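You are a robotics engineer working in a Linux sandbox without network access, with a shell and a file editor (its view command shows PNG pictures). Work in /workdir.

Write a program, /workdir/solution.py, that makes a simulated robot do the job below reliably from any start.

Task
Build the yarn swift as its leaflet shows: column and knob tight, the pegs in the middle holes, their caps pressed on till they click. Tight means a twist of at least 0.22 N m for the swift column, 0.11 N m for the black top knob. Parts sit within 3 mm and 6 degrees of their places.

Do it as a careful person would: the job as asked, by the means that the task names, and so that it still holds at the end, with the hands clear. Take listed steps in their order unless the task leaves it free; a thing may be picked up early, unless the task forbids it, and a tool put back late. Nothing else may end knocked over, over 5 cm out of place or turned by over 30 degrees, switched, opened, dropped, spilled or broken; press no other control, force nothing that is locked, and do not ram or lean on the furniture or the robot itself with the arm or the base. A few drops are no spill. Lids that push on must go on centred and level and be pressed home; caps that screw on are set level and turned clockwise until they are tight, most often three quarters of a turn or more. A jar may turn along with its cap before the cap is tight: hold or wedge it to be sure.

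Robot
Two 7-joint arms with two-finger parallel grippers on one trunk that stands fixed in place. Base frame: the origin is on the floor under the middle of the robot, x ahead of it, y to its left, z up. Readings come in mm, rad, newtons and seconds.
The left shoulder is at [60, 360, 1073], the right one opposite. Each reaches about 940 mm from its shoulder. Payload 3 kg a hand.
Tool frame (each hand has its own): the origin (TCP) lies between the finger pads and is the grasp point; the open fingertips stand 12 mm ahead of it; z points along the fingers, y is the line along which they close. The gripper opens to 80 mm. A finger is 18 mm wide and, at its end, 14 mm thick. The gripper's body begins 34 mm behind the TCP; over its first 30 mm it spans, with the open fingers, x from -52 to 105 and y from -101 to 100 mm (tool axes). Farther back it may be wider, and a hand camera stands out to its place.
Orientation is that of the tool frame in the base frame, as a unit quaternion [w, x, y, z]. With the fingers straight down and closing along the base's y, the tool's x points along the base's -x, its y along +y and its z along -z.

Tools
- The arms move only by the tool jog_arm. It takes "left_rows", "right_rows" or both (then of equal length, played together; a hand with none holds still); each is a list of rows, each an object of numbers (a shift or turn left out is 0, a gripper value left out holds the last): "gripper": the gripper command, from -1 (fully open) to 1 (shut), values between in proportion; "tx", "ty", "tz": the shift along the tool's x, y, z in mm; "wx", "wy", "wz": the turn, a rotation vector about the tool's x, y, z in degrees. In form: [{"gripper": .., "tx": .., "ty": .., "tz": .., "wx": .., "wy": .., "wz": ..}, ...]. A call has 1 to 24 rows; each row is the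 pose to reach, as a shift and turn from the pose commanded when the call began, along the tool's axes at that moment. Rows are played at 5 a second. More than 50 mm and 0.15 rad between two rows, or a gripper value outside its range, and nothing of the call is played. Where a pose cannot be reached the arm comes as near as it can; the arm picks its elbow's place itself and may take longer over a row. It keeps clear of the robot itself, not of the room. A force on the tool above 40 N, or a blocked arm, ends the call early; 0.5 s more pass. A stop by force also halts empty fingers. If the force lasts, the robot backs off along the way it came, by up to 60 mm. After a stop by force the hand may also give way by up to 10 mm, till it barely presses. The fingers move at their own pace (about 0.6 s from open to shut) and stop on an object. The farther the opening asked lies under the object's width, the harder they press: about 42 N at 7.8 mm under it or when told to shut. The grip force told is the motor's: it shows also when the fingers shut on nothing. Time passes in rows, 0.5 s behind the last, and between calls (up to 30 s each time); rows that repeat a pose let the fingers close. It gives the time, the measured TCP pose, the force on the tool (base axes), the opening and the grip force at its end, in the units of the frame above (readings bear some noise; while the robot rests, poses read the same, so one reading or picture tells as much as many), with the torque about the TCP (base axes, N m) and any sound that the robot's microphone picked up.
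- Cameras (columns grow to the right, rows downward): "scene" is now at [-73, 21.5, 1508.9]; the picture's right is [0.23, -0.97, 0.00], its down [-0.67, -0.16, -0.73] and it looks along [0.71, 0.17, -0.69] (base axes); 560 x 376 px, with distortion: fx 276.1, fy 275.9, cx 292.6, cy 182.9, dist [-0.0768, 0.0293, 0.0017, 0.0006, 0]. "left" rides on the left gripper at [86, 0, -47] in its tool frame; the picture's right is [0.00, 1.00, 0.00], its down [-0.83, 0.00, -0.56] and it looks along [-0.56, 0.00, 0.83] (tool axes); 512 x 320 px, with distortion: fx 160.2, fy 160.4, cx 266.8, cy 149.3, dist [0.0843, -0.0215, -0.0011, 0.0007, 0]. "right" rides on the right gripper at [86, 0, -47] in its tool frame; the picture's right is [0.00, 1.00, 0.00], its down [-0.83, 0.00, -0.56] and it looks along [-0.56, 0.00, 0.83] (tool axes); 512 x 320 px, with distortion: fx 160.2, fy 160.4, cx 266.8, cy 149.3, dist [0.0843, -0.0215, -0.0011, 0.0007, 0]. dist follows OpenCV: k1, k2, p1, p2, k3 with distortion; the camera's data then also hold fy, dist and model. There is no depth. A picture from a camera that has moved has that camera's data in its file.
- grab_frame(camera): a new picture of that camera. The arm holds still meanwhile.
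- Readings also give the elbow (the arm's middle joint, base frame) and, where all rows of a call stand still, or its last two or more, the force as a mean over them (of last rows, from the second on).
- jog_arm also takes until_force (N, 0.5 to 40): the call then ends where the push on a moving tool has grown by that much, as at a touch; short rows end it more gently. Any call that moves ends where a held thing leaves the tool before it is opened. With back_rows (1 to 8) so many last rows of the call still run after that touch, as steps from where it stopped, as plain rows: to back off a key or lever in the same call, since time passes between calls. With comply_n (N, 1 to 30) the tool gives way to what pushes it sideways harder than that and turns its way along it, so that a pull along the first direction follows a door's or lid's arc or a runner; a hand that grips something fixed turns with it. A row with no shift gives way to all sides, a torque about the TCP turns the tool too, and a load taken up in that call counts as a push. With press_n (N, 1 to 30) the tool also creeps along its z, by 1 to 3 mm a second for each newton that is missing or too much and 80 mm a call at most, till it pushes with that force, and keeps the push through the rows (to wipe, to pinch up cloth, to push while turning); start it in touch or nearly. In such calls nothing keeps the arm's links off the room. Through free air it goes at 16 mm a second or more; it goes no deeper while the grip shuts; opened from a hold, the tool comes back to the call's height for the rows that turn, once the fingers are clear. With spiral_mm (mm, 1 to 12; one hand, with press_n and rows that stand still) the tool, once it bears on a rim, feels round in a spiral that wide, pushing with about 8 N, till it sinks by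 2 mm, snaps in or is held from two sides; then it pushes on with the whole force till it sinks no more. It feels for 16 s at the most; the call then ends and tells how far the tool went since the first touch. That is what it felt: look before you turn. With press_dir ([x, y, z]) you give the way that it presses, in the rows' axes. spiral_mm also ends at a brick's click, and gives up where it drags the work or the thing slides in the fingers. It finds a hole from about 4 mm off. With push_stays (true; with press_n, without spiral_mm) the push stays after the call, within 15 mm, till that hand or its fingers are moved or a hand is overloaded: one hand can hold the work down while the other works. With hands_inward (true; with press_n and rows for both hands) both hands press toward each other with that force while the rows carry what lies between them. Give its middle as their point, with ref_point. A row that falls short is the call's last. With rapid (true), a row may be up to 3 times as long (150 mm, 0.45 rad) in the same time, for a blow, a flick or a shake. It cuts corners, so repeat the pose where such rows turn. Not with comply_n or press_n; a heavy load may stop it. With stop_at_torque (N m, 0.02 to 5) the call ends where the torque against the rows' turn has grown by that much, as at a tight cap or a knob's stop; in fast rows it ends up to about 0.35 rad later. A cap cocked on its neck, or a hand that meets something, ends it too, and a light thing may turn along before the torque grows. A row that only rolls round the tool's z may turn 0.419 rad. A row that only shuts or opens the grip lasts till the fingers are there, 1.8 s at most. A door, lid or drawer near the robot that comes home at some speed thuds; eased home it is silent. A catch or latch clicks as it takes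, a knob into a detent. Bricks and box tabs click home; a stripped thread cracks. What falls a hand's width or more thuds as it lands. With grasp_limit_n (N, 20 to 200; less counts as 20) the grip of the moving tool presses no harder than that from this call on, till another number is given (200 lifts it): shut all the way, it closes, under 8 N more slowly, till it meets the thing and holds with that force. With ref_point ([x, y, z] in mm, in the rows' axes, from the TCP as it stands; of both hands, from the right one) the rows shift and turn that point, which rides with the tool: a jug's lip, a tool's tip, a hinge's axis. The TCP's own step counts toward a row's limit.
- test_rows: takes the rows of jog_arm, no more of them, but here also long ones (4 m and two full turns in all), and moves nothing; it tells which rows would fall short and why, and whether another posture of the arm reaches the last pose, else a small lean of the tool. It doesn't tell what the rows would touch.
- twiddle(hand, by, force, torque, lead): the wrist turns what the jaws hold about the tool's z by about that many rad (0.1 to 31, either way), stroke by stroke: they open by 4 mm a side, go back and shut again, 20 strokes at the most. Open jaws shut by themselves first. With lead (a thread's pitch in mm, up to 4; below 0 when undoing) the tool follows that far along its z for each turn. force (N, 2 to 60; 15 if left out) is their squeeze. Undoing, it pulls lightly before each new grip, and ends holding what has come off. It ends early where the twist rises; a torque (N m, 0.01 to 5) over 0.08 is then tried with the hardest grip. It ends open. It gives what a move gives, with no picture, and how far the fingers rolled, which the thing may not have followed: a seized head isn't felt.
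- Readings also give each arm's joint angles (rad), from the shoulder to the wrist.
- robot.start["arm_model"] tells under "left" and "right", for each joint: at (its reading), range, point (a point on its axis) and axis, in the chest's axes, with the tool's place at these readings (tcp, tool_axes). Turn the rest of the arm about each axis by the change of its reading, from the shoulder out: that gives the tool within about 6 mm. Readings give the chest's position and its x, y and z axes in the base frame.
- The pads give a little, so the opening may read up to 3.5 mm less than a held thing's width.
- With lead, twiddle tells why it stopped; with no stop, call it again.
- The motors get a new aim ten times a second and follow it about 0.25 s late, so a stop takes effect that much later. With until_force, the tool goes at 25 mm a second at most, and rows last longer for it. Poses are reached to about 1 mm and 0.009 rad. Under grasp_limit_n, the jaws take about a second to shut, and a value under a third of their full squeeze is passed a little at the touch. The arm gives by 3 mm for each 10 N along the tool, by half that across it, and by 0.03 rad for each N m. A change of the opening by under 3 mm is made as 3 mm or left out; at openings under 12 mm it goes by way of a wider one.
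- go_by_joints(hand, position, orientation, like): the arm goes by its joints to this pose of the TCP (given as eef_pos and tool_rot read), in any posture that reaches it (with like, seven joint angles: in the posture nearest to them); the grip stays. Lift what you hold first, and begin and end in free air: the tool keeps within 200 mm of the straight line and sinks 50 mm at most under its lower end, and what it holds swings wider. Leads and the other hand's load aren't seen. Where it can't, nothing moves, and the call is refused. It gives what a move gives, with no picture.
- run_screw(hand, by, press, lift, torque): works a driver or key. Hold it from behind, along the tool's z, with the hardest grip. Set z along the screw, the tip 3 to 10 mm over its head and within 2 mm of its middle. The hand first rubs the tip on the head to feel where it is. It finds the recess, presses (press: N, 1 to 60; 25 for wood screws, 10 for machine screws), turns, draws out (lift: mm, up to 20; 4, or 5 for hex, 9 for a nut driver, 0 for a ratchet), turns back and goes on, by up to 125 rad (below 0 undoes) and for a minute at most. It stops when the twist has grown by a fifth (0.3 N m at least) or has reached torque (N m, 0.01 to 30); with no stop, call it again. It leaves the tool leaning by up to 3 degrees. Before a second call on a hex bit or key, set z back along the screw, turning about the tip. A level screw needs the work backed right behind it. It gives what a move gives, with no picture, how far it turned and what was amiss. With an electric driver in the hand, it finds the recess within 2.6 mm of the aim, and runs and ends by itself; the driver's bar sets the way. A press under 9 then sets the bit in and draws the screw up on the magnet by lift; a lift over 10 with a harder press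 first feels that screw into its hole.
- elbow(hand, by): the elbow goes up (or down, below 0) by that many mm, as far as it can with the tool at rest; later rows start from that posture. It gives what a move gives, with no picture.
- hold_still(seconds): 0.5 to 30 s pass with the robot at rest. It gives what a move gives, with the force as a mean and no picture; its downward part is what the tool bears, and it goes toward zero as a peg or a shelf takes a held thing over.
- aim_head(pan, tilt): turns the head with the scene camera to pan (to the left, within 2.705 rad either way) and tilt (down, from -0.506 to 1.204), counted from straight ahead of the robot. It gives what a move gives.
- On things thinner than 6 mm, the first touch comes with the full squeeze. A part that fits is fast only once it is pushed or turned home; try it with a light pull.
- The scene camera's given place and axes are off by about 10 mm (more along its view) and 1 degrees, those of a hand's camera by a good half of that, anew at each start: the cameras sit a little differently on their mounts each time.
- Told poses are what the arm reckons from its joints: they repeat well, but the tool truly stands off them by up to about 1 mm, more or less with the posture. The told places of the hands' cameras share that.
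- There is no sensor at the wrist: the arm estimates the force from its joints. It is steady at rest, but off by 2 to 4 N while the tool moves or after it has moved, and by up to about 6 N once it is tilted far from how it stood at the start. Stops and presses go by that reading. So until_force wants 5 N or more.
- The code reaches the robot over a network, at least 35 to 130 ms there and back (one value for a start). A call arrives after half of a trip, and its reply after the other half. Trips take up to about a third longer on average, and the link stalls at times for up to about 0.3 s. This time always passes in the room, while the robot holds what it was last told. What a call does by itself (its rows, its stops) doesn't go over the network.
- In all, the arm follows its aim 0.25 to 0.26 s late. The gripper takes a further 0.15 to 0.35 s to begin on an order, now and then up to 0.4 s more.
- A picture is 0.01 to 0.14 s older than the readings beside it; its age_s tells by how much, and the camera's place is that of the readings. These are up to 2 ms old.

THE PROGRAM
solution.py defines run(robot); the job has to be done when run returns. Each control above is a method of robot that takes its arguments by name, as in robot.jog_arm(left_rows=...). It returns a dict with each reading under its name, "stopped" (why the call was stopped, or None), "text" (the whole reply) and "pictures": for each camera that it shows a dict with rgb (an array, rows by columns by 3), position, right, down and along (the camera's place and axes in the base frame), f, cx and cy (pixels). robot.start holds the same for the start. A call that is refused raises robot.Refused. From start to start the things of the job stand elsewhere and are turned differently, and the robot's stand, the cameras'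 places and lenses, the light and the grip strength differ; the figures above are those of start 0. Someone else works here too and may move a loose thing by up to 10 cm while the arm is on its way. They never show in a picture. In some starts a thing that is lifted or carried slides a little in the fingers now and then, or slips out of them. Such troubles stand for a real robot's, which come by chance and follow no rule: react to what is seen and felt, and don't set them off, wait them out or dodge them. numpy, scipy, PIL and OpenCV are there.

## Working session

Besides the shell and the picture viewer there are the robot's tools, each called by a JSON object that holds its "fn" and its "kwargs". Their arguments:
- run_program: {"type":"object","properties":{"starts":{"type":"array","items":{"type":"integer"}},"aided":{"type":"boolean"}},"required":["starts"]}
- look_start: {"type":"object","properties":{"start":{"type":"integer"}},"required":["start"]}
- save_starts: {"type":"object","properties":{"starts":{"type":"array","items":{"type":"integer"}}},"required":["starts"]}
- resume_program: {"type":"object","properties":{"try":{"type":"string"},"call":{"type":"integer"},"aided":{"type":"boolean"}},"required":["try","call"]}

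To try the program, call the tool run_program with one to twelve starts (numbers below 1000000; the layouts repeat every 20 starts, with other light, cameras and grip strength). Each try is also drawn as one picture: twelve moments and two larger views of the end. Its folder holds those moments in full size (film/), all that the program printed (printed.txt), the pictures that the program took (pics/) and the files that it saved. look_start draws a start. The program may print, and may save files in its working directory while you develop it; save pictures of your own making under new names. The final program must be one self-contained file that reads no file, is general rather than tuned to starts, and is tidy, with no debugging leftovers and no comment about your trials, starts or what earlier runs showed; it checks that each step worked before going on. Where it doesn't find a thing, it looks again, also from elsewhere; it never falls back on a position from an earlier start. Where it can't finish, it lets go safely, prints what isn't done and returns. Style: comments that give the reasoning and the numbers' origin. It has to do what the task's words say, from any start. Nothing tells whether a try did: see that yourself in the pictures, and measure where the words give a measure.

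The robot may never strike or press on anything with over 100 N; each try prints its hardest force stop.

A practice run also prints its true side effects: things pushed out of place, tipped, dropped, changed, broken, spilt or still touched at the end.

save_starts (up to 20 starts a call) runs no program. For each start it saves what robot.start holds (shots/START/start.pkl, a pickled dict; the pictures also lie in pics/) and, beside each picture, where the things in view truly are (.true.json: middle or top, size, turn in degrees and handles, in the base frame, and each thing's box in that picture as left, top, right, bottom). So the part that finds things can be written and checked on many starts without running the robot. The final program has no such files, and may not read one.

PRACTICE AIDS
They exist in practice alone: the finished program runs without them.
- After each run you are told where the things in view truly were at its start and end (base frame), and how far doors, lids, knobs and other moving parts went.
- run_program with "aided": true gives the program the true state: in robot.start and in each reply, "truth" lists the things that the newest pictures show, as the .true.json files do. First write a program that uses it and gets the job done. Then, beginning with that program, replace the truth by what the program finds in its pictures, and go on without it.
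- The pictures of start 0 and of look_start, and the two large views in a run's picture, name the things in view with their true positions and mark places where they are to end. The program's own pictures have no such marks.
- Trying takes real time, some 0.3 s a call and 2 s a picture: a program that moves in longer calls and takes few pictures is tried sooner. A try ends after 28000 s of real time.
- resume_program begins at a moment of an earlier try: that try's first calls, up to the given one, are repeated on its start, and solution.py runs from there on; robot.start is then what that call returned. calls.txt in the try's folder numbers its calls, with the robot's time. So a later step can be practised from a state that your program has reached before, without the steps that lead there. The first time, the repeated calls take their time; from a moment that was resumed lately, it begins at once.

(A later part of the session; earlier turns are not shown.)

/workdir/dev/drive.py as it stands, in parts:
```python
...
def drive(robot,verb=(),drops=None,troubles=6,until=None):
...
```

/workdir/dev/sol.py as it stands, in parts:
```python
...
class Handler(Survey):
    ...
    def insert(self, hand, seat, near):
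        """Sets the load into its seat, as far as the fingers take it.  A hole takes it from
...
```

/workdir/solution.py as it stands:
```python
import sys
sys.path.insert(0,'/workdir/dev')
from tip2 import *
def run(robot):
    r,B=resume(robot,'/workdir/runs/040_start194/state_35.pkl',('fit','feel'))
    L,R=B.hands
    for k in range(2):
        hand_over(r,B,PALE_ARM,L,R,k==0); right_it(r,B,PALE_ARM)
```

```bash
cd /workdir; cat src/j_swift.py src/k_survey.py
```

```text
# ---------------------------------------------------------------------------- the swift

# What each part sits on, and how far it can shift and turn there: the holes and notches are
# about 0.8 wider than what goes in them, and the arms spin and rock on the ring.
BEARERS = {CROSS_FOOT: [STUDDED_FOOT], COLUMN: [STUDDED_FOOT], RING: [COLUMN], PALE_ARM: [COLUMN],
           DARK_ARM: [PALE_ARM], WASHER: [COLUMN], KNOB: [COLUMN], PEG: [PALE_ARM, DARK_ARM],
           CAP: [PEG]}
PLAY = {kind: np.array([0.3, 0.3, 0.2, 0, 0, 0]) for kind in ORDER} | {
    STUDDED_FOOT: np.array([4, 4, 0.3, 0, 0, 3 * DEG]),
    CROSS_FOOT: np.array([0.3, 0.3, 0.2, 0, 0, DEG]),
    PALE_ARM: np.array([0.3, 0.3, 0.3, DEG, DEG, 4 * DEG]),
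    DARK_ARM: np.array([0.2, 0.2, 0.2, 0, 0.5 * DEG, DEG]),
    PEG: np.array([0.3, 0.3, 0.3, 2 * DEG, 2 * DEG, 0])}
# The threads' pitches, and the turns from where a part first rests on its thread to its seat.
THREADS = {COLUMN: (1.25, 4.0), KNOB: (1.0, 6.0)}


class Swift:
    """All seats of the swift, filled or not, each riding on the part that bears it."""

    def __init__(self, site):
        self.site, self.parts = site, seats_at(site)
        self.foot, self.bearer, self.offset = self.parts[0], {}, {}
        for part in self.parts[1:]:
            offsets = {other: apply(inv(other.pose), part.place) for other in self.parts
                       if other.kind in BEARERS[part.kind]}
            bearer = min(offsets, key=lambda other: np.abs(offsets[other][:2]) @ (1, 2))
            self.bearer[part], self.offset[part] = bearer, offsets[bearer]
        self.rise = {kind: math.prod(thread) for kind, thread in THREADS.items()}    # left to screw
        self.leaning = []    # pegs that the last fit saw wedged in their holes

    def part(self, kind):
        return next(part for part in self.parts if part.kind is kind)

    def built(self):
        return [part for part in self.parts if part.present]

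    def empty_seats(self):
        return [part for part in self.parts if not part.present]

    def with_riders(self, part):
        return [part] + [rider for other in self.parts if self.bearer.get(other) is part
                         for rider in self.with_riders(other)]

    def outermost(self):
        """The parts that nothing holds down yet."""
        built = self.built()
        return [part for part in built if part.kind in (PEG, built[-1].kind)
                and not any(rider.present for rider in self.with_riders(part)[1:])]

    def poses_if(self, part, new_pose):
        """Where a part and its riders would be if it moved."""
        change = new_pose @ inv(part.pose)
        return {rider: change @ rider.pose for rider in self.with_riders(part)}

    def settle(self):
        """Puts each part upright in the middle of its play; only turns are kept."""
        base = self.foot.pose if self.foot.present else self.site
        put(self.poses_if(self.foot, flat(*base[:2, 3], yaw_of(base))))
        for part, bearer in self.bearer.items():
            offset = self.offset[part] + part.present * self.rise.get(part.kind, 0) * UP
            turn = rot(UP * yaw_of(inv(bearer.pose) @ part.pose))
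            put(self.poses_if(part, bearer.pose @ pose(offset, turn)))

    def likeliest_turn(self, views, scene, bars, movers, most):
        """The poses of some parts after that turn about the column, of up to so many degrees,
        which lays the bars best on their colours."""
        known, rated = {part: part.pose for part in movers}, []
        for angle in np.arange(-most, most + 1, 3) * DEG:
            poses = {part: swung(m, self.foot.place, angle) for part, m in known.items()}
            put(poses)
            rated.append((sum(tint(views, bar, scene) for bar in bars) - 0.1 * abs(angle), poses))
        put(known)
        return max(rated, key=lambda item: item[0])[1]

    def fit(self, views, scene):
        """Corrects all poses.  Feet or arms that the pictures hardly bear out have probably
        turned, and such a peg probably leans."""
        def doubted(part, least=0.42):
            return Evidence(views, part, scene).denies(least)

        self.settle()
        built, schedules = self.built(), (FROM_NEAR, FROM_AFAR)
        groups, play = [self.with_riders(p) for p in built], [PLAY[p.kind] for p in built]
        best_fit(views, groups, scene, play, schedules)
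        feet, arms = self.parts[:2], [self.part(PALE_ARM), self.part(DARK_ARM)]
        for bars, movers, most in ((feet, feet, 45), (arms, self.with_riders(arms[0]), 180)):
            bars = [bar for bar in bars if bar.present]
            if any(map(doubted, bars)):
                turned = self.likeliest_turn(views, scene, bars, movers, most)
                best_fit(views, groups, scene, play, schedules, ({}, turned))
        pegs = [part for part in built if part.kind is PEG]
        for peg in pegs:
            if any(doubted(part, 0.5) for part in self.with_riders(peg) if part.present):
                # A peg pivots in the mouth of its hole, 12 over its bottom, and rises as it leans.
                leans = [pose(12 * UP, rot(lean * DEG * heading(way))) @ pose((lean / 3 - 12) * UP)
                         for lean in (7, 14) for way in YAWS[::3]]
                best_fit(views, [self.with_riders(peg)], scene, PLAY[PEG] * (3, 3, 5, 2, 2, 0),
                         [FROM_NEAR], [{}] + [self.poses_if(peg, peg.pose @ m) for m in leans])
        self.leaning = [peg for peg in pegs if tilt_of(peg.pose) > 5 * DEG
                        and Evidence(views, peg, scene).edges > 0.4]

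    def askew(self):
        """How far the arms are turned: while parts are still to come, from where room was
        planned for them, and in the end from lying along the feet."""
        wanted = self.site if self.empty_seats() else self.foot.pose
        return wrap(yaw_of(self.part(PALE_ARM).pose) - yaw_of(wanted), math.pi / 2)


# ---------------------------------------------------------------------------- the survey

BARS = [CROSS_FOOT, STUDDED_FOOT, PALE_ARM, DARK_ARM]
SMALL_PARTS = [COLUMN, KNOB, RING, WASHER, CAP, CAP, CAP, CAP]
KIT = [*BARS, *SMALL_PARTS, RACK, PEG, PEG, PEG, PEG]
# Where each hand looks from, in the bench's frame: x, y, height and the camera's heading.
OVERVIEWS = {"left": ((90, 540, 230, 0), (110, 300, 230, 0), (260, 440, 180, 0)),
             "right": ((90, 230, 230, 0), (130, 20, 200, 0), (310, 60, 160, 10 * DEG))}
UNSEEN = Kind("anything", Shape().bar(TABLE_DEPTH, TABLE_WIDTH, 95), None,
              (TABLE_DEPTH, TABLE_WIDTH, 95), 0, 0)


def parking(hand):
    """Beside the body, clear of the bench, of the other arm and of the head's view."""
    return tool_pose((360, 470 * hand.side, 1040), 0)


class Survey:
    """Finds the bench, calibrates the hands' cameras and finds every part."""

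    def __init__(self, robot):
        self.robot = robot
        self.hands = [Hand(robot, name) for name in HANDS]
        self.bench, self.things = None, []
        self.busy = None    # the hand that is over the bench

    def scene(self):
        return [self.bench.leaflet, *self.things]

    def room(self, *left_out):
        return Room(self.bench, [t for t in self.things if t not in left_out])

    def unseen_room(self):
        """The room as it must be taken while any part may stand anywhere."""
        middle = self.bench.frame @ pose((TABLE_DEPTH / 2, TABLE_WIDTH / 2, 0))
        return Room(self.bench, self.things + [Thing(UNSEEN, middle)])

    def busy_first(self):
        return sorted(self.hands, key=lambda hand: hand is not self.busy)

    def hand_for(self, place):
        """The busy hand if it reaches a place with ease, else the one that reaches it better."""
        return max(self.busy_first(),
                   key=lambda hand: min(hand.posture(tool_pose(place, 0)).slack, 40))

    def go(self, hand, goal, room, width=None):
        """Takes a hand to a pose, once the other one has made way."""
        if self.busy not in (None, hand):
            self.park(room)
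        self.busy = hand
        first, *corners = room.route(hand, goal, max(hand.opening, width or 0))
        # The fingers only move once they are clear of everything.
        if math.dist(first[:3, 3], hand.aim[:3, 3]) > 1:
            hand.move(first)
        hand.raise_elbow()
        hand.move(*corners, width=width)

    def park(self, room):
        if self.busy is not None:
            self.go(self.busy, parking(self.busy), room)
            self.busy = None

    def look(self, hand):
        return hand.look().balance(self.bench)

    def look_from(self, hand, x, y, height, yaw):
        """A picture from as near to this place as the hand can get; none if it can't."""
        room = self.unseen_room()
        goal = tool_pose(apply(self.bench.frame, (x, y, height)), yaw + yaw_of(self.bench.frame))
        goal = drawn_in(hand, goal, 25.0)
        for back, up in sorted(itertools.product((0, 30, 60, 100), (0, 35, 70, 105)), key=sum):
            m = shifted(goal, up * UP - back * self.bench.frame[:3, 0])
            if room.clear(hand, m[None], 80, above=18.0)[0]:
                self.go(hand, m, room, 80)
                return [self.look(hand)]
        return []

    def look_near(self, place, hand=None, height=130):
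        """Close pictures of a place from all round, as far as the wrist turns."""
        hand = hand or self.hand_for(place)
        x, y, _ = apply(inv(self.bench.frame), place)
        bearing = hand.bearing(place) - yaw_of(self.bench.frame)
        return [view for turn in (90, 0, -90, -180)
                for view in self.look_from(hand, x, y, height, bearing + hand.side * turn * DEG)]

    def overview(self, hand):
        return [view for place in OVERVIEWS[hand.name] for view in self.look_from(hand, *place)]

    def more_views(self):
        """Rounds of further pictures, each from a new side; the first round is empty."""
        yield []
        for yaw in (0, 80 * DEG, -80 * DEG):
            yield [view for y in (70, 330, 590) for x in (270, 120) for view in self.look_from(
                self.hand_for(apply(self.bench.frame, (x, y, 0))), x, y, 150, yaw)]

    def missing(self, kinds):
        kinds = list(kinds)
        for thing in self.things:
            if thing.kind in kinds:
                kinds.remove(thing.kind)
        return kinds

    def assume_bench(self, frame):
        """Until the cameras are calibrated, the bench may be 30 mm off and the leaflet upright."""
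        self.bench = Bench(frame, leaflet_on(frame, 3 * DEG), 15.0)

    def find_bench(self):
        start = self.robot.start
        views = [View(start["pictures"][hand.name], Hand(self.robot, hand.name))
                 for hand in self.hands]
        for hand in self.hands:
            hand.move(parking(hand), step=45.0)
        pan, tilt = start["head pan, tilt"]
        for turn in (0.0, 0.3, -0.3):
            if turn:
                self.robot.aim_head(pan=pan + turn, tilt=tilt)
            views.append(View(self.robot.grab_frame(camera="scene")["pictures"]["scene"]))
            score, frame = likeliest_bench(views)
            if score > 3:
                break
        self.assume_bench(frame)
        # The head can take the top's lower edge for its upper one, 50 mm off; from above, only
        # the upper one shows.  These two places are clear even with such an error.
        above = [view for place in OVERVIEWS["left"][1::-1]
                 for view in self.look_from(self.hands[0], *place)]
        self.assume_bench(likeliest_bench(views[:3] + above)[1])

    def calibrate(self, hand):
        """Fits the camera's mount.  As the wrist turns, a wrong mount makes the bars seem to
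        move, and at a wrong height they seem too long or too short."""
        views, bars = self.overview(hand), []
        for kind in BARS:
            bars += [guess for guess in guesses(views, self.bench, kind, 3)
                     if not any(overlaps(guess, other) for other in bars)][:1]
        if not bars:
            raise Trouble("no bar of the swift shows on the bench")
        groups, scene = [[bar] for bar in bars], self.scene()
        adjust(views, groups, scene, 2 * LYING_FLAT, reaches=(8, 5))
        views += self.look_near(apply(self.bench.frame, (170, 330 + 90 * hand.side, 0)), hand)
        adjust(views, groups, scene, 2 * LYING_FLAT, hand, (20, 14, 10, 7, 5, 3))
        return views

    def fit_bench(self, views):
        top, leaflet = Thing(BENCH, self.bench.frame), leaflet_on(self.bench.frame, 11 * DEG)
        scene = [leaflet, *self.things]
        adjust(views, [[top, leaflet]], scene, np.array([20, 20, 0, 0, 0, 3 * DEG]),
               reaches=(12, 8, 5, 3))
        adjust(views, [[leaflet]], scene, np.array([5, 8, 0, 0, 5 * DEG, DEG]),
               reaches=(12, 8, 5, 3, 2))
        adjust(views, [[top]], scene, LYING_FLAT)
        self.bench = Bench(top.pose, leaflet, 2.0)

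    def find_parts(self, views):
        self.things += find(views, self.bench, self.missing(BARS), self.scene())
        if self.missing([RACK]):
            self.things += find_rack(views, self.bench, self.scene())
        self.things += find(views, self.bench, self.missing(SMALL_PARTS), self.scene())

    def survey(self):
        self.things, self.busy, views = [], None, []
        self.find_bench()
        for hand in self.hands:
            views += self.calibrate(hand)
            self.fit_bench(views)
        for more in self.more_views():
            views += more
            self.find_parts(views)
            if not self.missing(KIT):
                break
        else:
            raise Trouble(f"the {self.missing(KIT)[0].name} is nowhere to be seen")
        for hand in self.hands:
            own = [view for view in views if view.hand is hand]
            groups = [[thing] for thing in self.things if thing.kind is not RACK]
            adjust(own, groups, self.scene(), LYING_FLAT / 3, hand)
```

```bash
cd /workdir; cat src/l_skills.py
```

```text
# ---------------------------------------------------------------------------- handling parts

HIGH = 135.0       # an empty hand looks round from here, over any part that stands on the bench
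HOVER = 14.0       # over a part's first contact; this clears the spindle's thread, 9 long
BLOCKED = 1.3      # the arm gives 0.3 mm per N, so this lag behind the aim means about 4 N
TOUCH = 12.0       # N, well over the 6 N by which the arm's force reading can be off
# Heights over its seat where a part first meets the swift and where the fingers have it in.
# The arms rock 8 mm down under a peg or cap, so those show a miss only when taken deeper.
ENTRIES = {STUDDED_FOOT: (0, 0), CROSS_FOOT: (23, 9.5), COLUMN: (12, 5), RING: (31, 0.5),
           PALE_ARM: (25, 0.5), DARK_ARM: (20, 11), WASHER: (5, 0.5), KNOB: (9, 6),
           PEG: (12, -1), CAP: (8, -4)}
CIRCLES = [[radius * heading(k * math.pi / 4) for k in range(10)] for radius in (1, 1.7, 2.5)]
ASIDES = [(x, y, 0) for x, y in ((0, 0), (1.8, 0), (-1.8, 0), (0, 1.3), (0, -1.3), (3.5, 0),
                                 (-3.5, 0))]


class Changed(Trouble):
    """Things don't lie as was planned for, but it is known how they do."""


def holding(hand, part_pose, near):
    """The tool's pose that puts its load at a pose, as near to another as symmetry allows."""
    tool = part_pose @ inv(hand.load.pose)
    turn = yaw_and_lean(near)[0] - yaw_and_lean(tool)[0]
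    if hand.load.kind.is_bar:
        turn = round(turn / math.pi) * math.pi
    return swung(tool, part_pose[:3, 3], turn)


def peg_slide(view, peg):
    """How far a held peg has slid down.  Its lower end hardly shows against the pale arm, but its
    side is plain up to the shoulder, 72.7 high: there the log brightness changes by 0.28 or more
    within a millimetre, and by under 0.14 on the way up."""
    eye = apply(inv(peg.pose), view.camera[:3, 3])
    arc = [7 * heading(math.atan2(eye[1], eye[0]) + a) for a in np.linspace(-0.6, 0.6, 13)]
    heights = np.arange(view.tool[2, 3] - 20 - peg.place[2], 110, 0.25)
    uv, _ = view.project(apply(peg.pose, heights[:, None, None] * UP + arc))
    light = np.log(view.sample(uv) + 10).mean(-1)
    change = np.abs(np.median(light[4:] - light[:-4], axis=1))
    first = np.argmax(change > 0.2)
    return (72.7 - heights[first + 2 + change[first:first + 8].argmax()]) * (change.max() > 0.2)


class Handler(Survey):
    """Takes parts, moves them about the bench and sets them into their seats."""

    def __init__(self, robot):
        super().__init__(robot)
        self.swift = None
        self.forgotten = []    # things that are to be searched for, where they were last

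    def loose(self):
        return [t for t in self.things if t.kind is not RACK and t not in self.swift.parts]

    def forget(self, thing):
        self.things.remove(thing)
        self.forgotten.append(Thing(thing.kind, thing.pose))
        thing.present = thing not in self.swift.parts

    def lost(self, thing):
        self.forget(thing)
        return Trouble(f"the {thing.kind.name} doesn't show where it should be")

    def fit_loose(self, views, thing, schedules):
        if thing.racked:
            pegs = [other for other in self.loose() if other.racked]
            rack = [other for other in self.things if other.kind is RACK]
            best_fit(views, [rack + pegs] + [[peg] for peg in pegs], self.scene(),
                     [LYING_FLAT] + [PLAY[PEG]] * len(pegs), schedules)
        else:
            rise = 1.5 * thing.fallen * (len(views) > 1)    # it is less sure what that lies on
            nudge(views, thing, self.scene(), LYING_FLAT + (0, 0, rise, 0, 0, 0), schedules)
            if thing.kind.is_bar:
                slide_along(views, thing, self.scene())
        return Evidence(views, thing, self.scene())

    def refit(self, views, thing):
        """Corrects a loose thing's pose, or raises Trouble if it isn't there."""
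        evidence = self.fit_loose(views, thing, (FROM_NEAR, FROM_AFAR, (16, 12, *FROM_AFAR)))
        if evidence.score < 0.15 and evidence.edges < 0.5:
            raise self.lost(thing)

    def refit_swift(self, views, *checked):
        """Corrects the swift's poses, and checks that it and these parts of it are there."""
        self.swift.fit(views, self.scene())
        found = {part: Evidence(views, part, self.scene()) for part in self.swift.built()}
        for part in checked:
            if found[part].denies():
                raise self.lost(part)
        if sum(evidence.seen * (evidence.edges - 0.3) for evidence in found.values()) < 0:
            raise Trouble("the swift doesn't show where it should be")

    def look_round(self, hand, target):
        """A picture, and a check that the other loose parts in it still lie where they did."""
        views = [self.look(hand)]
        for thing in self.loose():
            trial = Thing(thing.kind, thing.pose)
            scene = [other for other in self.scene() if other is not thing]
            nudge(views, trial, scene, LYING_FLAT / 2, [(3, 2)])
            if thing is not target and Evidence(views, trial, scene).denies():
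                raise self.lost(thing)
        return views

    def grasp(self, move):
        """Takes hold of the part of a move, looking twice on the way down."""
        hand, thing, kind, planned = move.hand, move.thing, move.thing.kind, move.start
        grip = inv(level_frame(thing, kind.grip_height)) @ planned
        hover = max(25, thing.top + 22 - planned[2, 3])
        self.go(hand, raised(planned, max(TABLE_Z + HIGH - planned[2, 3], hover + 20)),
                self.unseen_room(), move.opening)
        views, room = self.look_round(hand, thing), Room(self.bench.tight, self.room(thing).things)
        for last in (False, True):
            self.refit(views, thing)
            move.start = level_frame(thing, kind.grip_height) @ grip
            move.start[2, 3] = planned[2, 3]
            off = apart(move.start, planned)
            if off > 6 or off > 3 and not room.clear(hand, move.start[None], move.opening, 2.0)[0]:
                raise Changed(f"the {kind.name} lies a little elsewhere")
            if not last:
                hand.move(raised(move.start, hover), step=25)
                views = views * thing.fallen + [self.look(hand)]
        if not hand.glide(move.start, 5, until_force=TOUCH):
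            raise Trouble(f"the fingers met something at the {kind.name}")
        hand.grip()
        if not (hand.holds(kind) or thing.fallen and -4 < hand.opening - kind.size[2] < 2):
            raise Trouble(f"the fingers closed to {hand.opening:.0f} mm on the {kind.name}")

    def take(self, move):
        hand, thing = move.hand, move.thing
        self.grasp(move)
        # The pads centre the part, and square it up unless it lies tilted by itself.
        held = thing.pose if thing.fallen else level_frame(thing, thing.kind.grip_height)
        in_hand = inv(move.start) @ held
        in_hand[:3, 3] = apply(inv(hand.pose), held[:3, 3])
        in_hand[1, 3] -= Thing(thing.kind, in_hand).middle[1]
        hand.load = Thing(thing.kind, in_hand)
        self.things.remove(thing)
        self.look_at_load(hand, lifted=False)
        # Slowly at first: a peg has to come straight out of the rack.
        hand.move(raised(hand.aim, 20), step=7)

    def look_at_load(self, hand, lifted=True, shifts=True):
        """A picture, from which the load's pose in the fingers is corrected.  One camera hardly
        tells a shift along the pads from a slide down them.  So the shift is first measured
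        while the part's height is known, and later pictures are searched for a slide first."""
        kind = hand.load.kind
        hand.check_load()
        view = self.look(hand)
        load, known = view.load[0], view.load[0].pose
        group = [Thing(kind, flat(*view.tool[:2, 3], yaw_of(view.tool), view.tool[2, 3]), False),
                 load]
        turns = np.array([0.2, 1.5 if kind is PEG else 0.5, 0.5 * kind.is_bar]) * DEG
        if lifted and kind is PEG and view.tool[2, 2] < -0.99:
            load.pose = raised(known, -peg_slide(view, load))
        elif lifted:
            slid = max(view.tool[2, 3] - load.place[2] - kind.grip_height, 0)
            slides = np.arange(-slid, load.top + 12 - view.tool[2, 3], 2)
            best_fit([view], [group], self.scene(), [0.15, 0.3, 1, *turns], [(3, 2, 1.5)],
                     [{}] + [{load: raised(known, -slide)} for slide in slides])
        if abs(load.place[2] - known[2, 3]) < 1.5:
            load.pose = known
        if shifts:
            adjust([view], [group], self.scene(), [1 if lifted else 3, 0.3, 0.15, *turns])
        hand.load.pose = inv(view.tool) @ load.pose
        return view

    def put_down(self, hand, thing):
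        """Notes that the hand's load has become that thing."""
        hand.load, thing.present = None, True
        self.things.append(thing)

    def withdraw(self, hand, thing):
        """Lifts the open hand off a thing and looks back at it."""
        hand.move(drawn_in(hand, raised(hand.aim, max(35, thing.top + 22 - hand.aim[2, 3])), 1.0),
                  step=15)
        return [self.look(hand)]

    def set_down(self, move, anyhow=False):
        hand, target = move.hand, move.target
        self.go(hand, raised(holding(hand, target.pose @ move.release, move.end), 24), self.room())
        if move.thing.fallen:
            hand.check_load()
        else:
            self.look_at_load(hand)
        end = holding(hand, target.pose @ move.release, move.end)
        if target.racked:
            self.feel_in(hand, raised(end, 12), [2.5, 5], CIRCLES)
        hand.glide(raised(end, 0.3), 4, until_force=TOUCH)
        if hand.pose[2, 3] > end[2, 3] + 4 and not anyhow:
            raise Trouble(f"the {target.kind.name} met something on its way down")
        if move.how == "tip" and not anyhow:
            self.push_over(hand)
        else:
            hand.grip(move.opening)
        self.put_down(hand, target)
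        return self.withdraw(hand, target)

    def push_over(self, hand):
        """Topples the bar that the leaning hand has set on an edge.  The loosened fingers go the
        way that its top does, ahead and a little up, so that it doesn't slide instead."""
        ahead = unit(-hand.aim[:3, 2] * (1, 1, 0))
        hand.grip(hand.opening + 7)
        hand.glide(shifted(hand.aim, 28 * ahead + 8 * UP), 3, until_force=TOUCH)

    def carry(self, move):
        self.take(move)
        views = self.set_down(move)
        if move.thing.fallen:
            self.forget(move.target)    # it may have toppled or rolled
        else:
            self.refit(views, move.target)

    def drag(self, move):
        hand, thing = move.hand, move.thing
        self.grasp(move)
        tools = raised(move.way()[1], 0.7)
        arrived = hand.play([*tools, tools[-1]])
        now = raised(hand.pose @ inv(move.start) @ thing.pose, -0.7)
        thing.pose = flat(*now[:2, 3], yaw_of(now))
        hand.grip(move.opening)
        if not arrived:
            raise Trouble(f"the {thing.kind.name} met something as it was dragged")
        hand.retreat(70)
        self.refit([self.look(hand)], thing)

    def line_up(self, hand, seat, near):
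        """Brings the load over its seat.  Returns the tool's pose at their first contact.  The
        load hides much of the seat, so that is seen from the side first; the last picture shows
        both, so that the camera's and the arm's own errors cancel."""
        def contact():
            entry = apply(seat.pose, (0, 0, ENTRIES[seat.kind][0]))
            return holding(hand, flat(*entry[:2], yaw_of(seat.pose), entry[2]), near)

        room = self.room()
        sides = raised(contact(), HOVER + 20) @ np.array([pose((0, y, 0)) for y in (50, -50, 0)])
        clear = room.clear(hand, sides, hand.opening, 3.0, 5.0, hand.load_points())
        self.go(hand, sides[clear | [False, False, True]][0], room)
        views = [self.look_at_load(hand)]
        self.refit_swift(views)
        hand.move(raised(contact(), HOVER + 20), raised(contact(), HOVER), step=15)
        views.append(self.look_at_load(hand, shifts=False))    # the seat's edges would mislead
        self.refit_swift(views)
        if tilt_of(seat.pose) > 7 * DEG:
            raise Trouble(f"the seat of the {seat.kind.name} leans")
        return contact()

    def feel_in(self, hand, contact, depths, searches):
        """Lowers the load past its first contact.  Where it bears on a rim, it is led round
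        under that light push till it drops in.  Returns whether it got down."""
        hand.move(raised(contact, 2), step=5)
        for depth in depths:
            goal = raised(contact, -depth)
            hand.glide(goal, 1.5)
            for search in searches:
                if hand.lag() > BLOCKED:
                    hand.play([shifted(goal, shift) for shift in search] + [goal] * 2)
            if hand.lag() > BLOCKED:
                return False
        return True

    def insert(self, hand, seat, near):
        """Sets the load into its seat, as far as the fingers take it.  A hole takes it from
        2 mm off; after a miss the aim is varied, first the way that the camera judges worst."""
        kind = seat.kind
        for aside in ASIDES:
            contact = self.line_up(hand, seat, near) @ pose(aside)
            # However the arms are rocked, the end is reckoned from the level swift.
            depth = (ENTRIES[kind][0] - ENTRIES[kind][1]
                     + seat.place[2] - TABLE_Z - SEATS[kind][0][2, 3])
            if kind in (PEG, CAP):
                down = self.feel_in(hand, contact, [depth - 1], [])    # circles would spin the arms
            else:
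                down = self.feel_in(hand, contact, np.arange(2.5, min(depth + 1, 8), 2.5), CIRCLES)
            if down:
                hand.glide(raised(contact, -depth), 4, until_force=TOUCH)
            hand.check_load()
            if down and hand.pose[2, 3] < contact[2, 3] - depth + 2.5:
                return
            hand.move(raised(contact, HOVER), step=5)
        raise Trouble(f"the {kind.name} didn't go onto its seat")
```

```bash
cd /workdir; cat src/m_build.py src/n_run.py
```

```text
# ---------------------------------------------------------------------------- the leaflet's steps

STROKE = 270 * DEG     # what is left of the last joint's range with room to spare at both ends
RIM_HEIGHT = 52.0      # here the palm is 6 short of pressing on the spindle: 80 + 6 - 34


class Fitter(Handler):
    """Mounts the parts, and presses and screws them home."""

    def __init__(self, robot):
        super().__init__(robot)
        self.unfinished = []    # parts that are on the swift but not yet home

    def reach_for(self, poses, opening, *left_out, cost=0.0):
        """A hand that can take one of these poses, and the best one for it."""
        room = self.room(*left_out)
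        for hand in self.busy_first():
            goal = room.best(hand, poses, opening, cost)
            if goal is not None:
                return hand, goal
        raise Trouble(f"no hand can get at the {left_out[0].kind.name}")

    def come_over(self, hand, goal, opening):
        """Brings the open hand to 24 mm over a pose at the swift."""
        goal = raised(goal, 24)
        if apart(hand.aim, goal) < 4:
            hand.move(raised(hand.aim, goal[2, 3] - hand.aim[2, 3]), step=10)
            if abs(hand.opening - opening) > 2:
                hand.grip(opening)
            hand.roll_to(goal)
        else:
            self.go(hand, goal, self.room(), opening)

    def sweep(self, hand, part, height):
        """The longest clockwise turn that the hand can make over a part: its first pose and its
        angle."""
        poses = flat(*part.place[:2], 0, part.place[2]) @ TURNS @ tool_pose((0, 0, height), 0)
        poses = poses[np.argsort(-hand.side * hand.posture(poses).roll)]
        good = self.room(part).clear(hand, poses, WIDE)
        runs = [list(run) for ok, run in itertools.groupby(range(len(poses)), good.take) if ok]
        run = max(runs, key=len, default=[])
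        if len(run) < 5:
            raise Trouble(f"there is no room to turn the {part.kind.name}")
        return poses[run[0]], min((len(run) - 1) * YAWS[1], STROKE)

    def wind_back(self, hand, part, height):
        """Brings the open fingers round a threaded part for a new stroke; returns its angle."""
        start, angle = self.sweep(hand, part, height)
        self.come_over(hand, start, WIDE)
        self.refit_swift([self.look(hand)])
        hand.move(shifted(start, (part.place - start[:3, 3]) * (1, 1, 0)), step=8)
        return angle

    def clutch(self, hand, part, width, limit):
        hand.grip(limit=limit)
        if not -4 < hand.opening - width < 2:
            raise Trouble(f"the fingers closed to {hand.opening:.0f} mm on the {part.kind.name}")

    def run_down(self, hand, part, angle):
        """One stroke that screws the held part on, but leaves the last quarter turn."""
        pitch = THREADS[part.kind][0]
        advance = min(pitch * angle / math.tau, self.swift.rise[part.kind] - pitch / 4)
        self.swift.rise[part.kind] -= advance
        self.swift.settle()
        # A push of about 8 N makes the thread take, and keeps the feet from turning along.
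        hand.glide(raised(hand.aim, -2.5), 2.5)
        hand.roll(math.tau * advance / pitch, advance)
        hand.grip(WIDE)

    def tighten_column(self, hand, column):
        """One stroke; returns whether the column is tight.  The bare feet would turn along too
        soon, so the palm presses on the spindle while the fingers hold the column's rim.  They
        slip on it at 0.23 to 0.37 N m, by the grip's strength, which spares the thread.  With
        its bias taken off, the arm's reading is good to 0.07 N m and tells that from free play."""
        angle, step, count = self.wind_back(hand, column, RIM_HEIGHT), 2 * DEG, 24
        if not hand.press(29, 10):
            raise Trouble("the palm doesn't meet the column's spindle")
        self.clutch(hand, column, 34, 35)
        hand.roll(angle - count * step, step=0.2)
        twist = hand.mean_twist(step, count)
        hand.grip(WIDE)
        hand.move(raised(hand.aim, 20), step=5)
        hand.roll(-count * step)
        twist -= hand.mean_twist(step, count)
        print(f"The column takes a twist of {twist:.2f} N m.")
        return twist > 0.15

    def tighten_knob(self, hand, knob):
        """One stroke; returns whether the knob is tight.  It is turned by small steps till the
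        feet follow, which takes about 0.27 N m through both threads."""
        def followed(views):
            self.refit_swift(views)
            return yaw_of(inv(self.swift.foot.pose) @ before) > 2.5 * DEG

        angle, step = self.wind_back(hand, knob, KNOB.grip_height), 8 * DEG
        before = self.swift.foot.pose
        self.clutch(hand, knob, KNOB.grip_width, 30)
        for _ in range(int(angle / step)):
            hand.roll(step, THREADS[KNOB][0] * step / math.tau)
            if followed([self.look(hand)]):
                break
        hand.grip(WIDE)
        return followed(self.withdraw(hand, knob))

    def screw_home(self, part):
        kind = part.kind
        hand, _ = self.reach_for(part.pose @ grips(kind), WIDE, part)
        while self.swift.rise[kind] > 0.3 * THREADS[kind][0]:
            angle = self.wind_back(hand, part, kind.grip_height)
            self.clutch(hand, part, kind.grip_width, 20)
            self.run_down(hand, part, angle)
        self.swift.rise[kind] = 0.0
        self.swift.settle()
        tighten = self.tighten_column if kind is COLUMN else self.tighten_knob
        if not any(tighten(hand, part) for _ in range(6)):
            raise Trouble(f"the {kind.name} doesn't get tight")

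    def presses_flush(self, bar):
        """The wide open fingers, one on each half of a bar, push it level and down, and shift it
        to and fro if it catches.  Returns whether it got flush."""
        poses = bar.pose @ TURNS[6::12] @ tool_pose((0, 0, bar.kind.size[2] + 13), 0)
        hand, flush = self.reach_for(poses, 80, bar)
        self.come_over(hand, flush, 80)
        for _ in range(4):
            hand.glide(raised(flush, -4.5), 3, until_force=TOUCH)
            if hand.pose[2, 3] < flush[2, 3] + 0.5:
                return True
            caught = raised(flush, hand.pose[2, 3] - 4 - flush[2, 3])
            hand.play([caught @ pose((0, y, 0)) for y in (0, 2, 2, -2, -2, 0, 0)])
        return False

    def lower_anew(self, bar):
        """A bar that has rolled onto one edge of the notch only wedges under a push.  The fingers
        shut on what stands out of it, which levels it, lift it free and let it down again."""
        poses = bar.pose @ TURNS[::12] @ tool_pose((0, 0, bar.kind.size[2] + 13), 0)
        opening = bar.kind.grip_width + 16
        hand, low = self.reach_for(poses, opening, bar)
        self.come_over(hand, low, opening)
        hand.glide(low, 5, until_force=TOUCH)
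        hand.grip()
        if hand.holds(bar.kind):
            hand.move(raised(low, 7), step=3)
            self.feel_in(hand, raised(low, 5), [2.5, 5], CIRCLES)
        hand.grip(opening)

    def lap_home(self, bar):
        """A lapping bar is let go half way down, and may catch there."""
        for _ in range(3):
            if self.presses_flush(bar):
                return
            self.lower_anew(bar)
        raise Trouble(f"the {bar.kind.name} doesn't go flush")

    def click_on(self, hand, cap):
        """Pushes the held cap down till it snaps, at 14 to 18 N.  The arms rock down by 9 mm
        under that and must be level again when the fingers open, or the peg is thrown up."""
        hand.press(26, 12)
        self.swift.settle()
        rest = holding(hand, cap.pose, hand.aim)
        hand.glide(raised(rest, min(hand.pose[2, 3] + 9 - rest[2, 3], 0)), 2)

    def press_cap(self, cap):
        """Presses a cap that hasn't clicked with the shut fingers' tips."""
        self.swift.settle()
        poses = cap.pose @ TURNS @ tool_pose((0, 0, CAP.size[2] + 12 + 10), 0)
        hand, over = self.reach_for(poses, 0, cap)
        self.come_over(hand, over, 0)
        hand.move(over, step=8)
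        pressed = hand.press(27, 10 + 14)
        hand.glide(raised(over, 2), 1.5)
        if not pressed:
            raise Trouble("the fingers found nothing to press at a cap")

    def swing_back(self, hand):
        """Turns the arms back into place by the peg or cap that the hand holds."""
        askew, centre = self.swift.askew(), self.swift.foot.place
        angles = np.linspace(0, -askew, 2 + int(abs(askew) / (2 * DEG)))
        way = [pose(swung(hand.aim, centre, angle)[:3, 3], hand.aim[:3, :3]) for angle in angles]
        room = self.room(*self.swift.built())
        if abs(askew) > 2 * DEG and room.clear(hand, np.array(way), hand.opening + 16).all():
            hand.move(*way[1:])
            arm = self.swift.part(PALE_ARM)
            put(self.swift.poses_if(arm, swung(arm.pose, centre, -askew)))

    def set_straight(self, peg):
        """Shuts the fingers round where a peg should stand, which rights it if it is wedged, and
        turns the arms back by it."""
        lean, riders = unit(peg.pose[:3, 2] * (1, 1, 0)), self.swift.with_riders(peg)
        top = [part for part in riders if part.present][-1]
        self.swift.settle()
        poses = top.pose @ grips(top.kind)
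        hand, goal = self.reach_for(poses, 76, *riders, cost=8 * np.abs(poses[:, :3, 0] @ lean))
        self.go(hand, raised(goal, 45), self.room(), 76)
        if not hand.glide(goal, 5, until_force=TOUCH):
            raise Trouble("the fingers met something at a peg")
        self.clutch(hand, top, top.kind.grip_width, 20)
        self.swing_back(hand)
        hand.grip(top.kind.grip_width + 16)

    def lift(self, move):
        """Carries the whole swift over the loose parts to another place."""
        hand, handle, foot = move.hand, move.thing, self.swift.foot
        self.come_over(hand, move.start, WIDE)
        self.refit_swift([self.look(hand)])
        start = shifted(move.start, (handle.place - move.start[:3, 3]) * (1, 1, 0))
        hand.move(start, step=5, until_force=TOUCH)
        hand.grip()
        if not 3 < hand.opening < handle.kind.grip_width + 2:    # the spindle's thread is 6 wide
            raise Trouble(f"the fingers closed to {hand.opening:.0f} mm on the {handle.kind.name}")
        try:
            hand.move(raised(start, LIFT), raised(move.end, LIFT), step=12)
        finally:
            hand.glide(raised(hand.aim, start[2, 3] - hand.aim[2, 3]), 4, until_force=TOUCH)
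            hand.grip(WIDE)
            put(self.swift.poses_if(foot, shifted(foot.pose, (hand.aim - start)[:3, 3])))
        self.refit_swift(self.withdraw(hand, handle))

    def mount(self, move):
        hand, seat, kind = move.hand, move.target, move.thing.kind
        near, angle = self.sweep(hand, seat, kind.grip_height) if kind in THREADS else (move.end, 0)
        self.take(move)
        if kind is STUDDED_FOOT:
            return self.refit_swift(self.set_down(move), seat)
        clicks = hand.clicks
        self.insert(hand, seat, near)
        if kind is CAP and hand.clicks == clicks:
            self.click_on(hand, seat)
        self.put_down(hand, seat)
        if kind in (CROSS_FOOT, DARK_ARM, *THREADS) or kind is CAP and hand.clicks == clicks:
            self.unfinished.append(seat)
        if kind in THREADS:
            self.swift.rise[kind] = math.prod(THREADS[kind])
            return self.run_down(hand, seat, angle)
        if kind in (PEG, CAP):
            self.swing_back(hand)
        hand.grip(move.opening)
        if seat not in self.unfinished:
            self.refit_swift(self.withdraw(hand, seat), seat)

    def finish(self, part):
        """Whatever it takes to get a part home that is on its seat."""
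        work = {CROSS_FOOT: self.lap_home, DARK_ARM: self.lap_home, COLUMN: self.screw_home,
                KNOB: self.screw_home, PEG: self.set_straight, CAP: self.press_cap}.get(part.kind)
        if work and part.present:
            work(part)
            self.refit_swift(self.withdraw(self.busy, part), part)
        self.unfinished.remove(part)


# ---------------------------------------------------------------------------- the whole job

MOST_STEPS, MOST_TROUBLES = 120, 14    # a job that goes smoothly takes about 30 steps


class Builder(Fitter):
    """Decides on each next step, and takes stock anew after any trouble."""

    def __init__(self, robot):
        super().__init__(robot)
        self.move = None         # the one under way
        self.unsure = False      # whether things may no longer be where they are thought to be
        self.stuck = False       # whether the last plan found no move
        self.straightened = []   # pegs, once for each time
        self.done = False

    def prepare(self):
        self.survey()
        rack = [thing for thing in self.things if thing.kind is RACK]
        loose = [thing for thing in self.things if thing.kind is not RACK]
        self.swift = Swift(choose_site(self.bench, self.hands, rack, loose))

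    def next_move(self):
        self.swift.settle()
        loose, seats = self.loose(), self.swift.empty_seats()
        if all(thing.kind is not seats[0].kind for thing in loose):
            raise Trouble(f"the {seats[0].kind.name} is nowhere to be seen")
        fixed = [thing for thing in self.things if thing not in loose]
        plan = Plan(self.bench, self.hands, fixed, loose, seats)
        # Often a fresh look is enough, so the swift is only moved if that didn't help.
        move = plan.next_move() or (plan.lift() if self.stuck else None)
        self.stuck = move is None
        if self.stuck:
            for hand in self.hands:
                hand.mishaps.clear()
            raise Trouble(f"no hand can get the {seats[0].kind.name} to its seat")
        return move

    def make(self, move):
        self.move = move
        try:
            skills = {"mount": self.mount, "drag": self.drag, "lift": self.lift}
            skills.get(move.how, self.carry)(move)
        except Changed:
            pass
        except Trouble:
            move.hand.mishaps += [move.start, move.end]
            raise

    def straighten(self, pegs):
        """Puts one of these pegs down for setting straight, unless that was done thrice."""
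        peg = min(pegs, key=self.straightened.count, default=None)
        if peg is not None and self.straightened.count(peg) < 3:
            self.straightened.append(peg)
            self.unfinished.append(peg)

    def inspect(self):
        """The last look, from all round and from high enough to show the caps."""
        swift = self.swift
        self.refit_swift(self.look_near(swift.foot.place, height=200), *swift.outermost())
        pegs = [part for part in swift.parts if part.kind is PEG]
        self.straighten(swift.leaning or pegs * (abs(swift.askew()) > 4.5 * DEG))
        self.done = not self.unfinished

    def free_hand(self):
        """Puts back what the hand still holds, and lifts it clear of whatever has happened."""
        hand, move = self.busy, self.move
        if hand is None:
            return
        if hand.error(hand.aim) > 15:
            hand.aim = hand.pose.copy()
        if hand.keeps_load():
            hand.retreat(40)
            self.set_down(replace(move, target=move.thing, end=move.start, release=np.eye(4)), True)
        else:
            self.forgotten += [move.thing] if hand.load else []
            hand.load = None
            hand.grip(min(hand.opening + 10, 80))
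        hand.retreat(max(TABLE_Z + 200 - hand.aim[2, 3], 0))

    def check_swift(self, views):
        swift, foot = self.swift, self.swift.foot
        swift.fit(views, self.scene())
        if Evidence(views, foot, self.scene()).denies() and len(swift.built()) > 1:
            starts = [swift.poses_if(foot, guess.pose @ turn) for turn in TURNS[:7:6]
                      for guess in guesses(views, self.bench, STUDDED_FOOT, 3)]
            best_fit(views, [swift.parts], self.scene(), LYING_FLAT, [FROM_AFAR], [{}, *starts])
            swift.fit(views, self.scene())
        for part in swift.outermost():
            if Evidence(views, part, self.scene()).denies():
                self.forget(part)

    def lies_on(self, seat, thing):
        """Whether a thing that was found is on that seat; if so, it is noted there.  A cap on a
        leaning peg is up to 25 off."""
        kind, off = seat.kind, inv(seat.pose) @ thing.pose
        aside = math.hypot(*off[:2, 3])
        height = max(ENTRIES[kind][1], 0) + (7.5 if kind in (PEG, CAP) else 2.5)
        if aside > (25 if kind is CAP else 4) or not -5 < off[2, 3] < height or tilt_of(off) > 0.35:
            return False
        if kind is PALE_ARM:
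            put(self.swift.poses_if(seat, seat.pose @ flat(0, 0, yaw_of(off), 0)))
        seat.present = True
        self.things.append(seat)
        self.straighten([self.swift.bearer[seat]] * (aside > 4))
        self.unfinished += [seat] * (seat not in self.unfinished)
        return True

    def seek(self, views, kind, least):
        """Searches for a part that may lie anyhow, and looks closely at the likeliest place."""
        empty = self.swift.empty_seats()
        seats = [seat for seat in empty if seat.kind is kind is empty[0].kind is not STUDDED_FOOT]
        hints = [raised(seat.pose, height) for seat in seats for height in (0, *ENTRIES[kind])]
        hints += [thing.pose for thing in self.forgotten if thing.kind is kind]
        guess, _ = find_fallen(views, self.bench, kind, self.scene(), hints)
        if guess is None:
            return
        self.things.append(guess)    # the hand has to keep clear of it meanwhile
        try:
            views += self.look_near(guess.middle)
        finally:
            self.things.remove(guess)
        thing, evidence = find_fallen(views, self.bench, kind, self.scene(), hints + [guess.pose])
        if (thing is None or evidence.merit < least or evidence.seen < 12
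                or any(self.lies_on(seat, thing) for seat in seats)):
            return
        if not thing.racked:
            tidy_pose(thing)
            nudge(nearest_views(views, thing), thing, self.scene())
        self.things.append(thing)

    def take_stock(self):
        """Looks the bench over, and searches for whatever isn't where it was."""
        views = [view for hand in self.busy_first() for view in self.overview(hand)]
        if self.swift.built():
            self.check_swift(views)
        for thing in self.loose():
            evidence = self.fit_loose(nearest_views(views, thing), thing, [FROM_NEAR])
            if evidence.seen > 8 and evidence.score < 0.2:
                self.forget(thing)
        # A part's merit is mostly over 0.58, a look-alike's under 0.52; less has to do in the end.
        for least, more in zip((0.58, 0.55, 0.5, 0.45), self.more_views()):
            views += more
            for kind in self.missing(KIT):
                self.seek(views, kind, least)
            if not self.missing(KIT):
                break
        self.forgotten = []

    def step(self):
        if self.unsure or self.forgotten:
            self.free_hand()
            if self.swift:
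                self.take_stock()
            self.unsure = False
        elif self.swift is None:
            self.prepare()
        elif self.unfinished:
            self.finish(self.unfinished[0])
        elif self.swift.empty_seats():
            self.make(self.next_move())
            self.straighten(self.swift.leaning)
        else:
            self.inspect()

    def build(self):
        troubles = 0
        for _ in range(MOST_STEPS):
            try:
                self.step()
            except (Trouble, self.robot.Refused) as trouble:
                print(f"Trouble: {trouble}.")
                troubles, self.unsure = troubles + 1, True
            if self.done or troubles > MOST_TROUBLES:
                return

    def leave(self):
        """Takes the hands away, empty."""
        try:
            if not self.done:
                self.free_hand()
            self.park(self.busy and self.unseen_room())
        except (Trouble, self.robot.Refused) as trouble:
            print(f"The hand could not be taken all the way back: {trouble}.")

    def report(self):
        if self.swift is None:
            return "Not done: the swift wasn't begun."
        swift = self.swift
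        faults = [f"the {part.kind.name} isn't on" for part in swift.empty_seats()]
        faults += [f"the {part.kind.name} isn't home" for part in self.unfinished]
        faults += ["a peg leans"] * len(swift.leaning)
        if self.done and not faults:
            return "The yarn swift is built."
        return "Not done: " + ("; ".join(faults) or "the last check") + "."


def run(robot):
    builder = Builder(robot)
    try:
        builder.build()
    finally:
        builder.leave()
        print(builder.report())
```

```bash
cd /workdir/dev; OMP_NUM_THREADS=1 python lint.py | tail; awk 'length>100{print FILENAME": "FNR}' sol.py; cat pl.sh; cat sum.sh; cat > /workdir/dev/stub_nat.py <<'E'
import sys
sys.path.insert(0,'/workdir/dev')
from drive import drive
def run(robot):
    drive(robot, verb=('fit','feel'), troubles=10)
E
cp stub_nat.py ../solution.py; df -h /workdir | tail -1; du -sh /workdir/runs; ls /workdir/runs | tail -5
```

```text
undefined ['self']
unused []
unused methods []
unknown attrs set()
export OMP_NUM_THREADS=1; (timeout 540 python3 t_plan.py 0 2 4 6 8 10 12 14 16 18 > /tmp/a.txt 2>&1 &  timeout 540 python3 t_plan.py 1 3 5 7 9 11 13 15 17 19 > /tmp/b.txt 2>&1; wait); cat /tmp/a.txt /tmp/b.txt | sort -n | sed 's/ carry / /g; s/ t0 / /g'; python3 mont.py /workdir/view/a.png 5 1 0 ../view/p[01]?.png
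for d in /workdir/runs/$1_start*; do echo "== ${d##*/}"; grep -E "TROUBLE|END|Error|DROP|Not done|is built|seek|${2:-xxxx}" $d/out.txt | cut -c1-${3:-170} | uniq | head -${4:-14}; done
/dev/vda        252G   17G   65G  21% /
15G	/workdir/runs
048_start194
049_start194
050_start194
051_start194
052_start194
```

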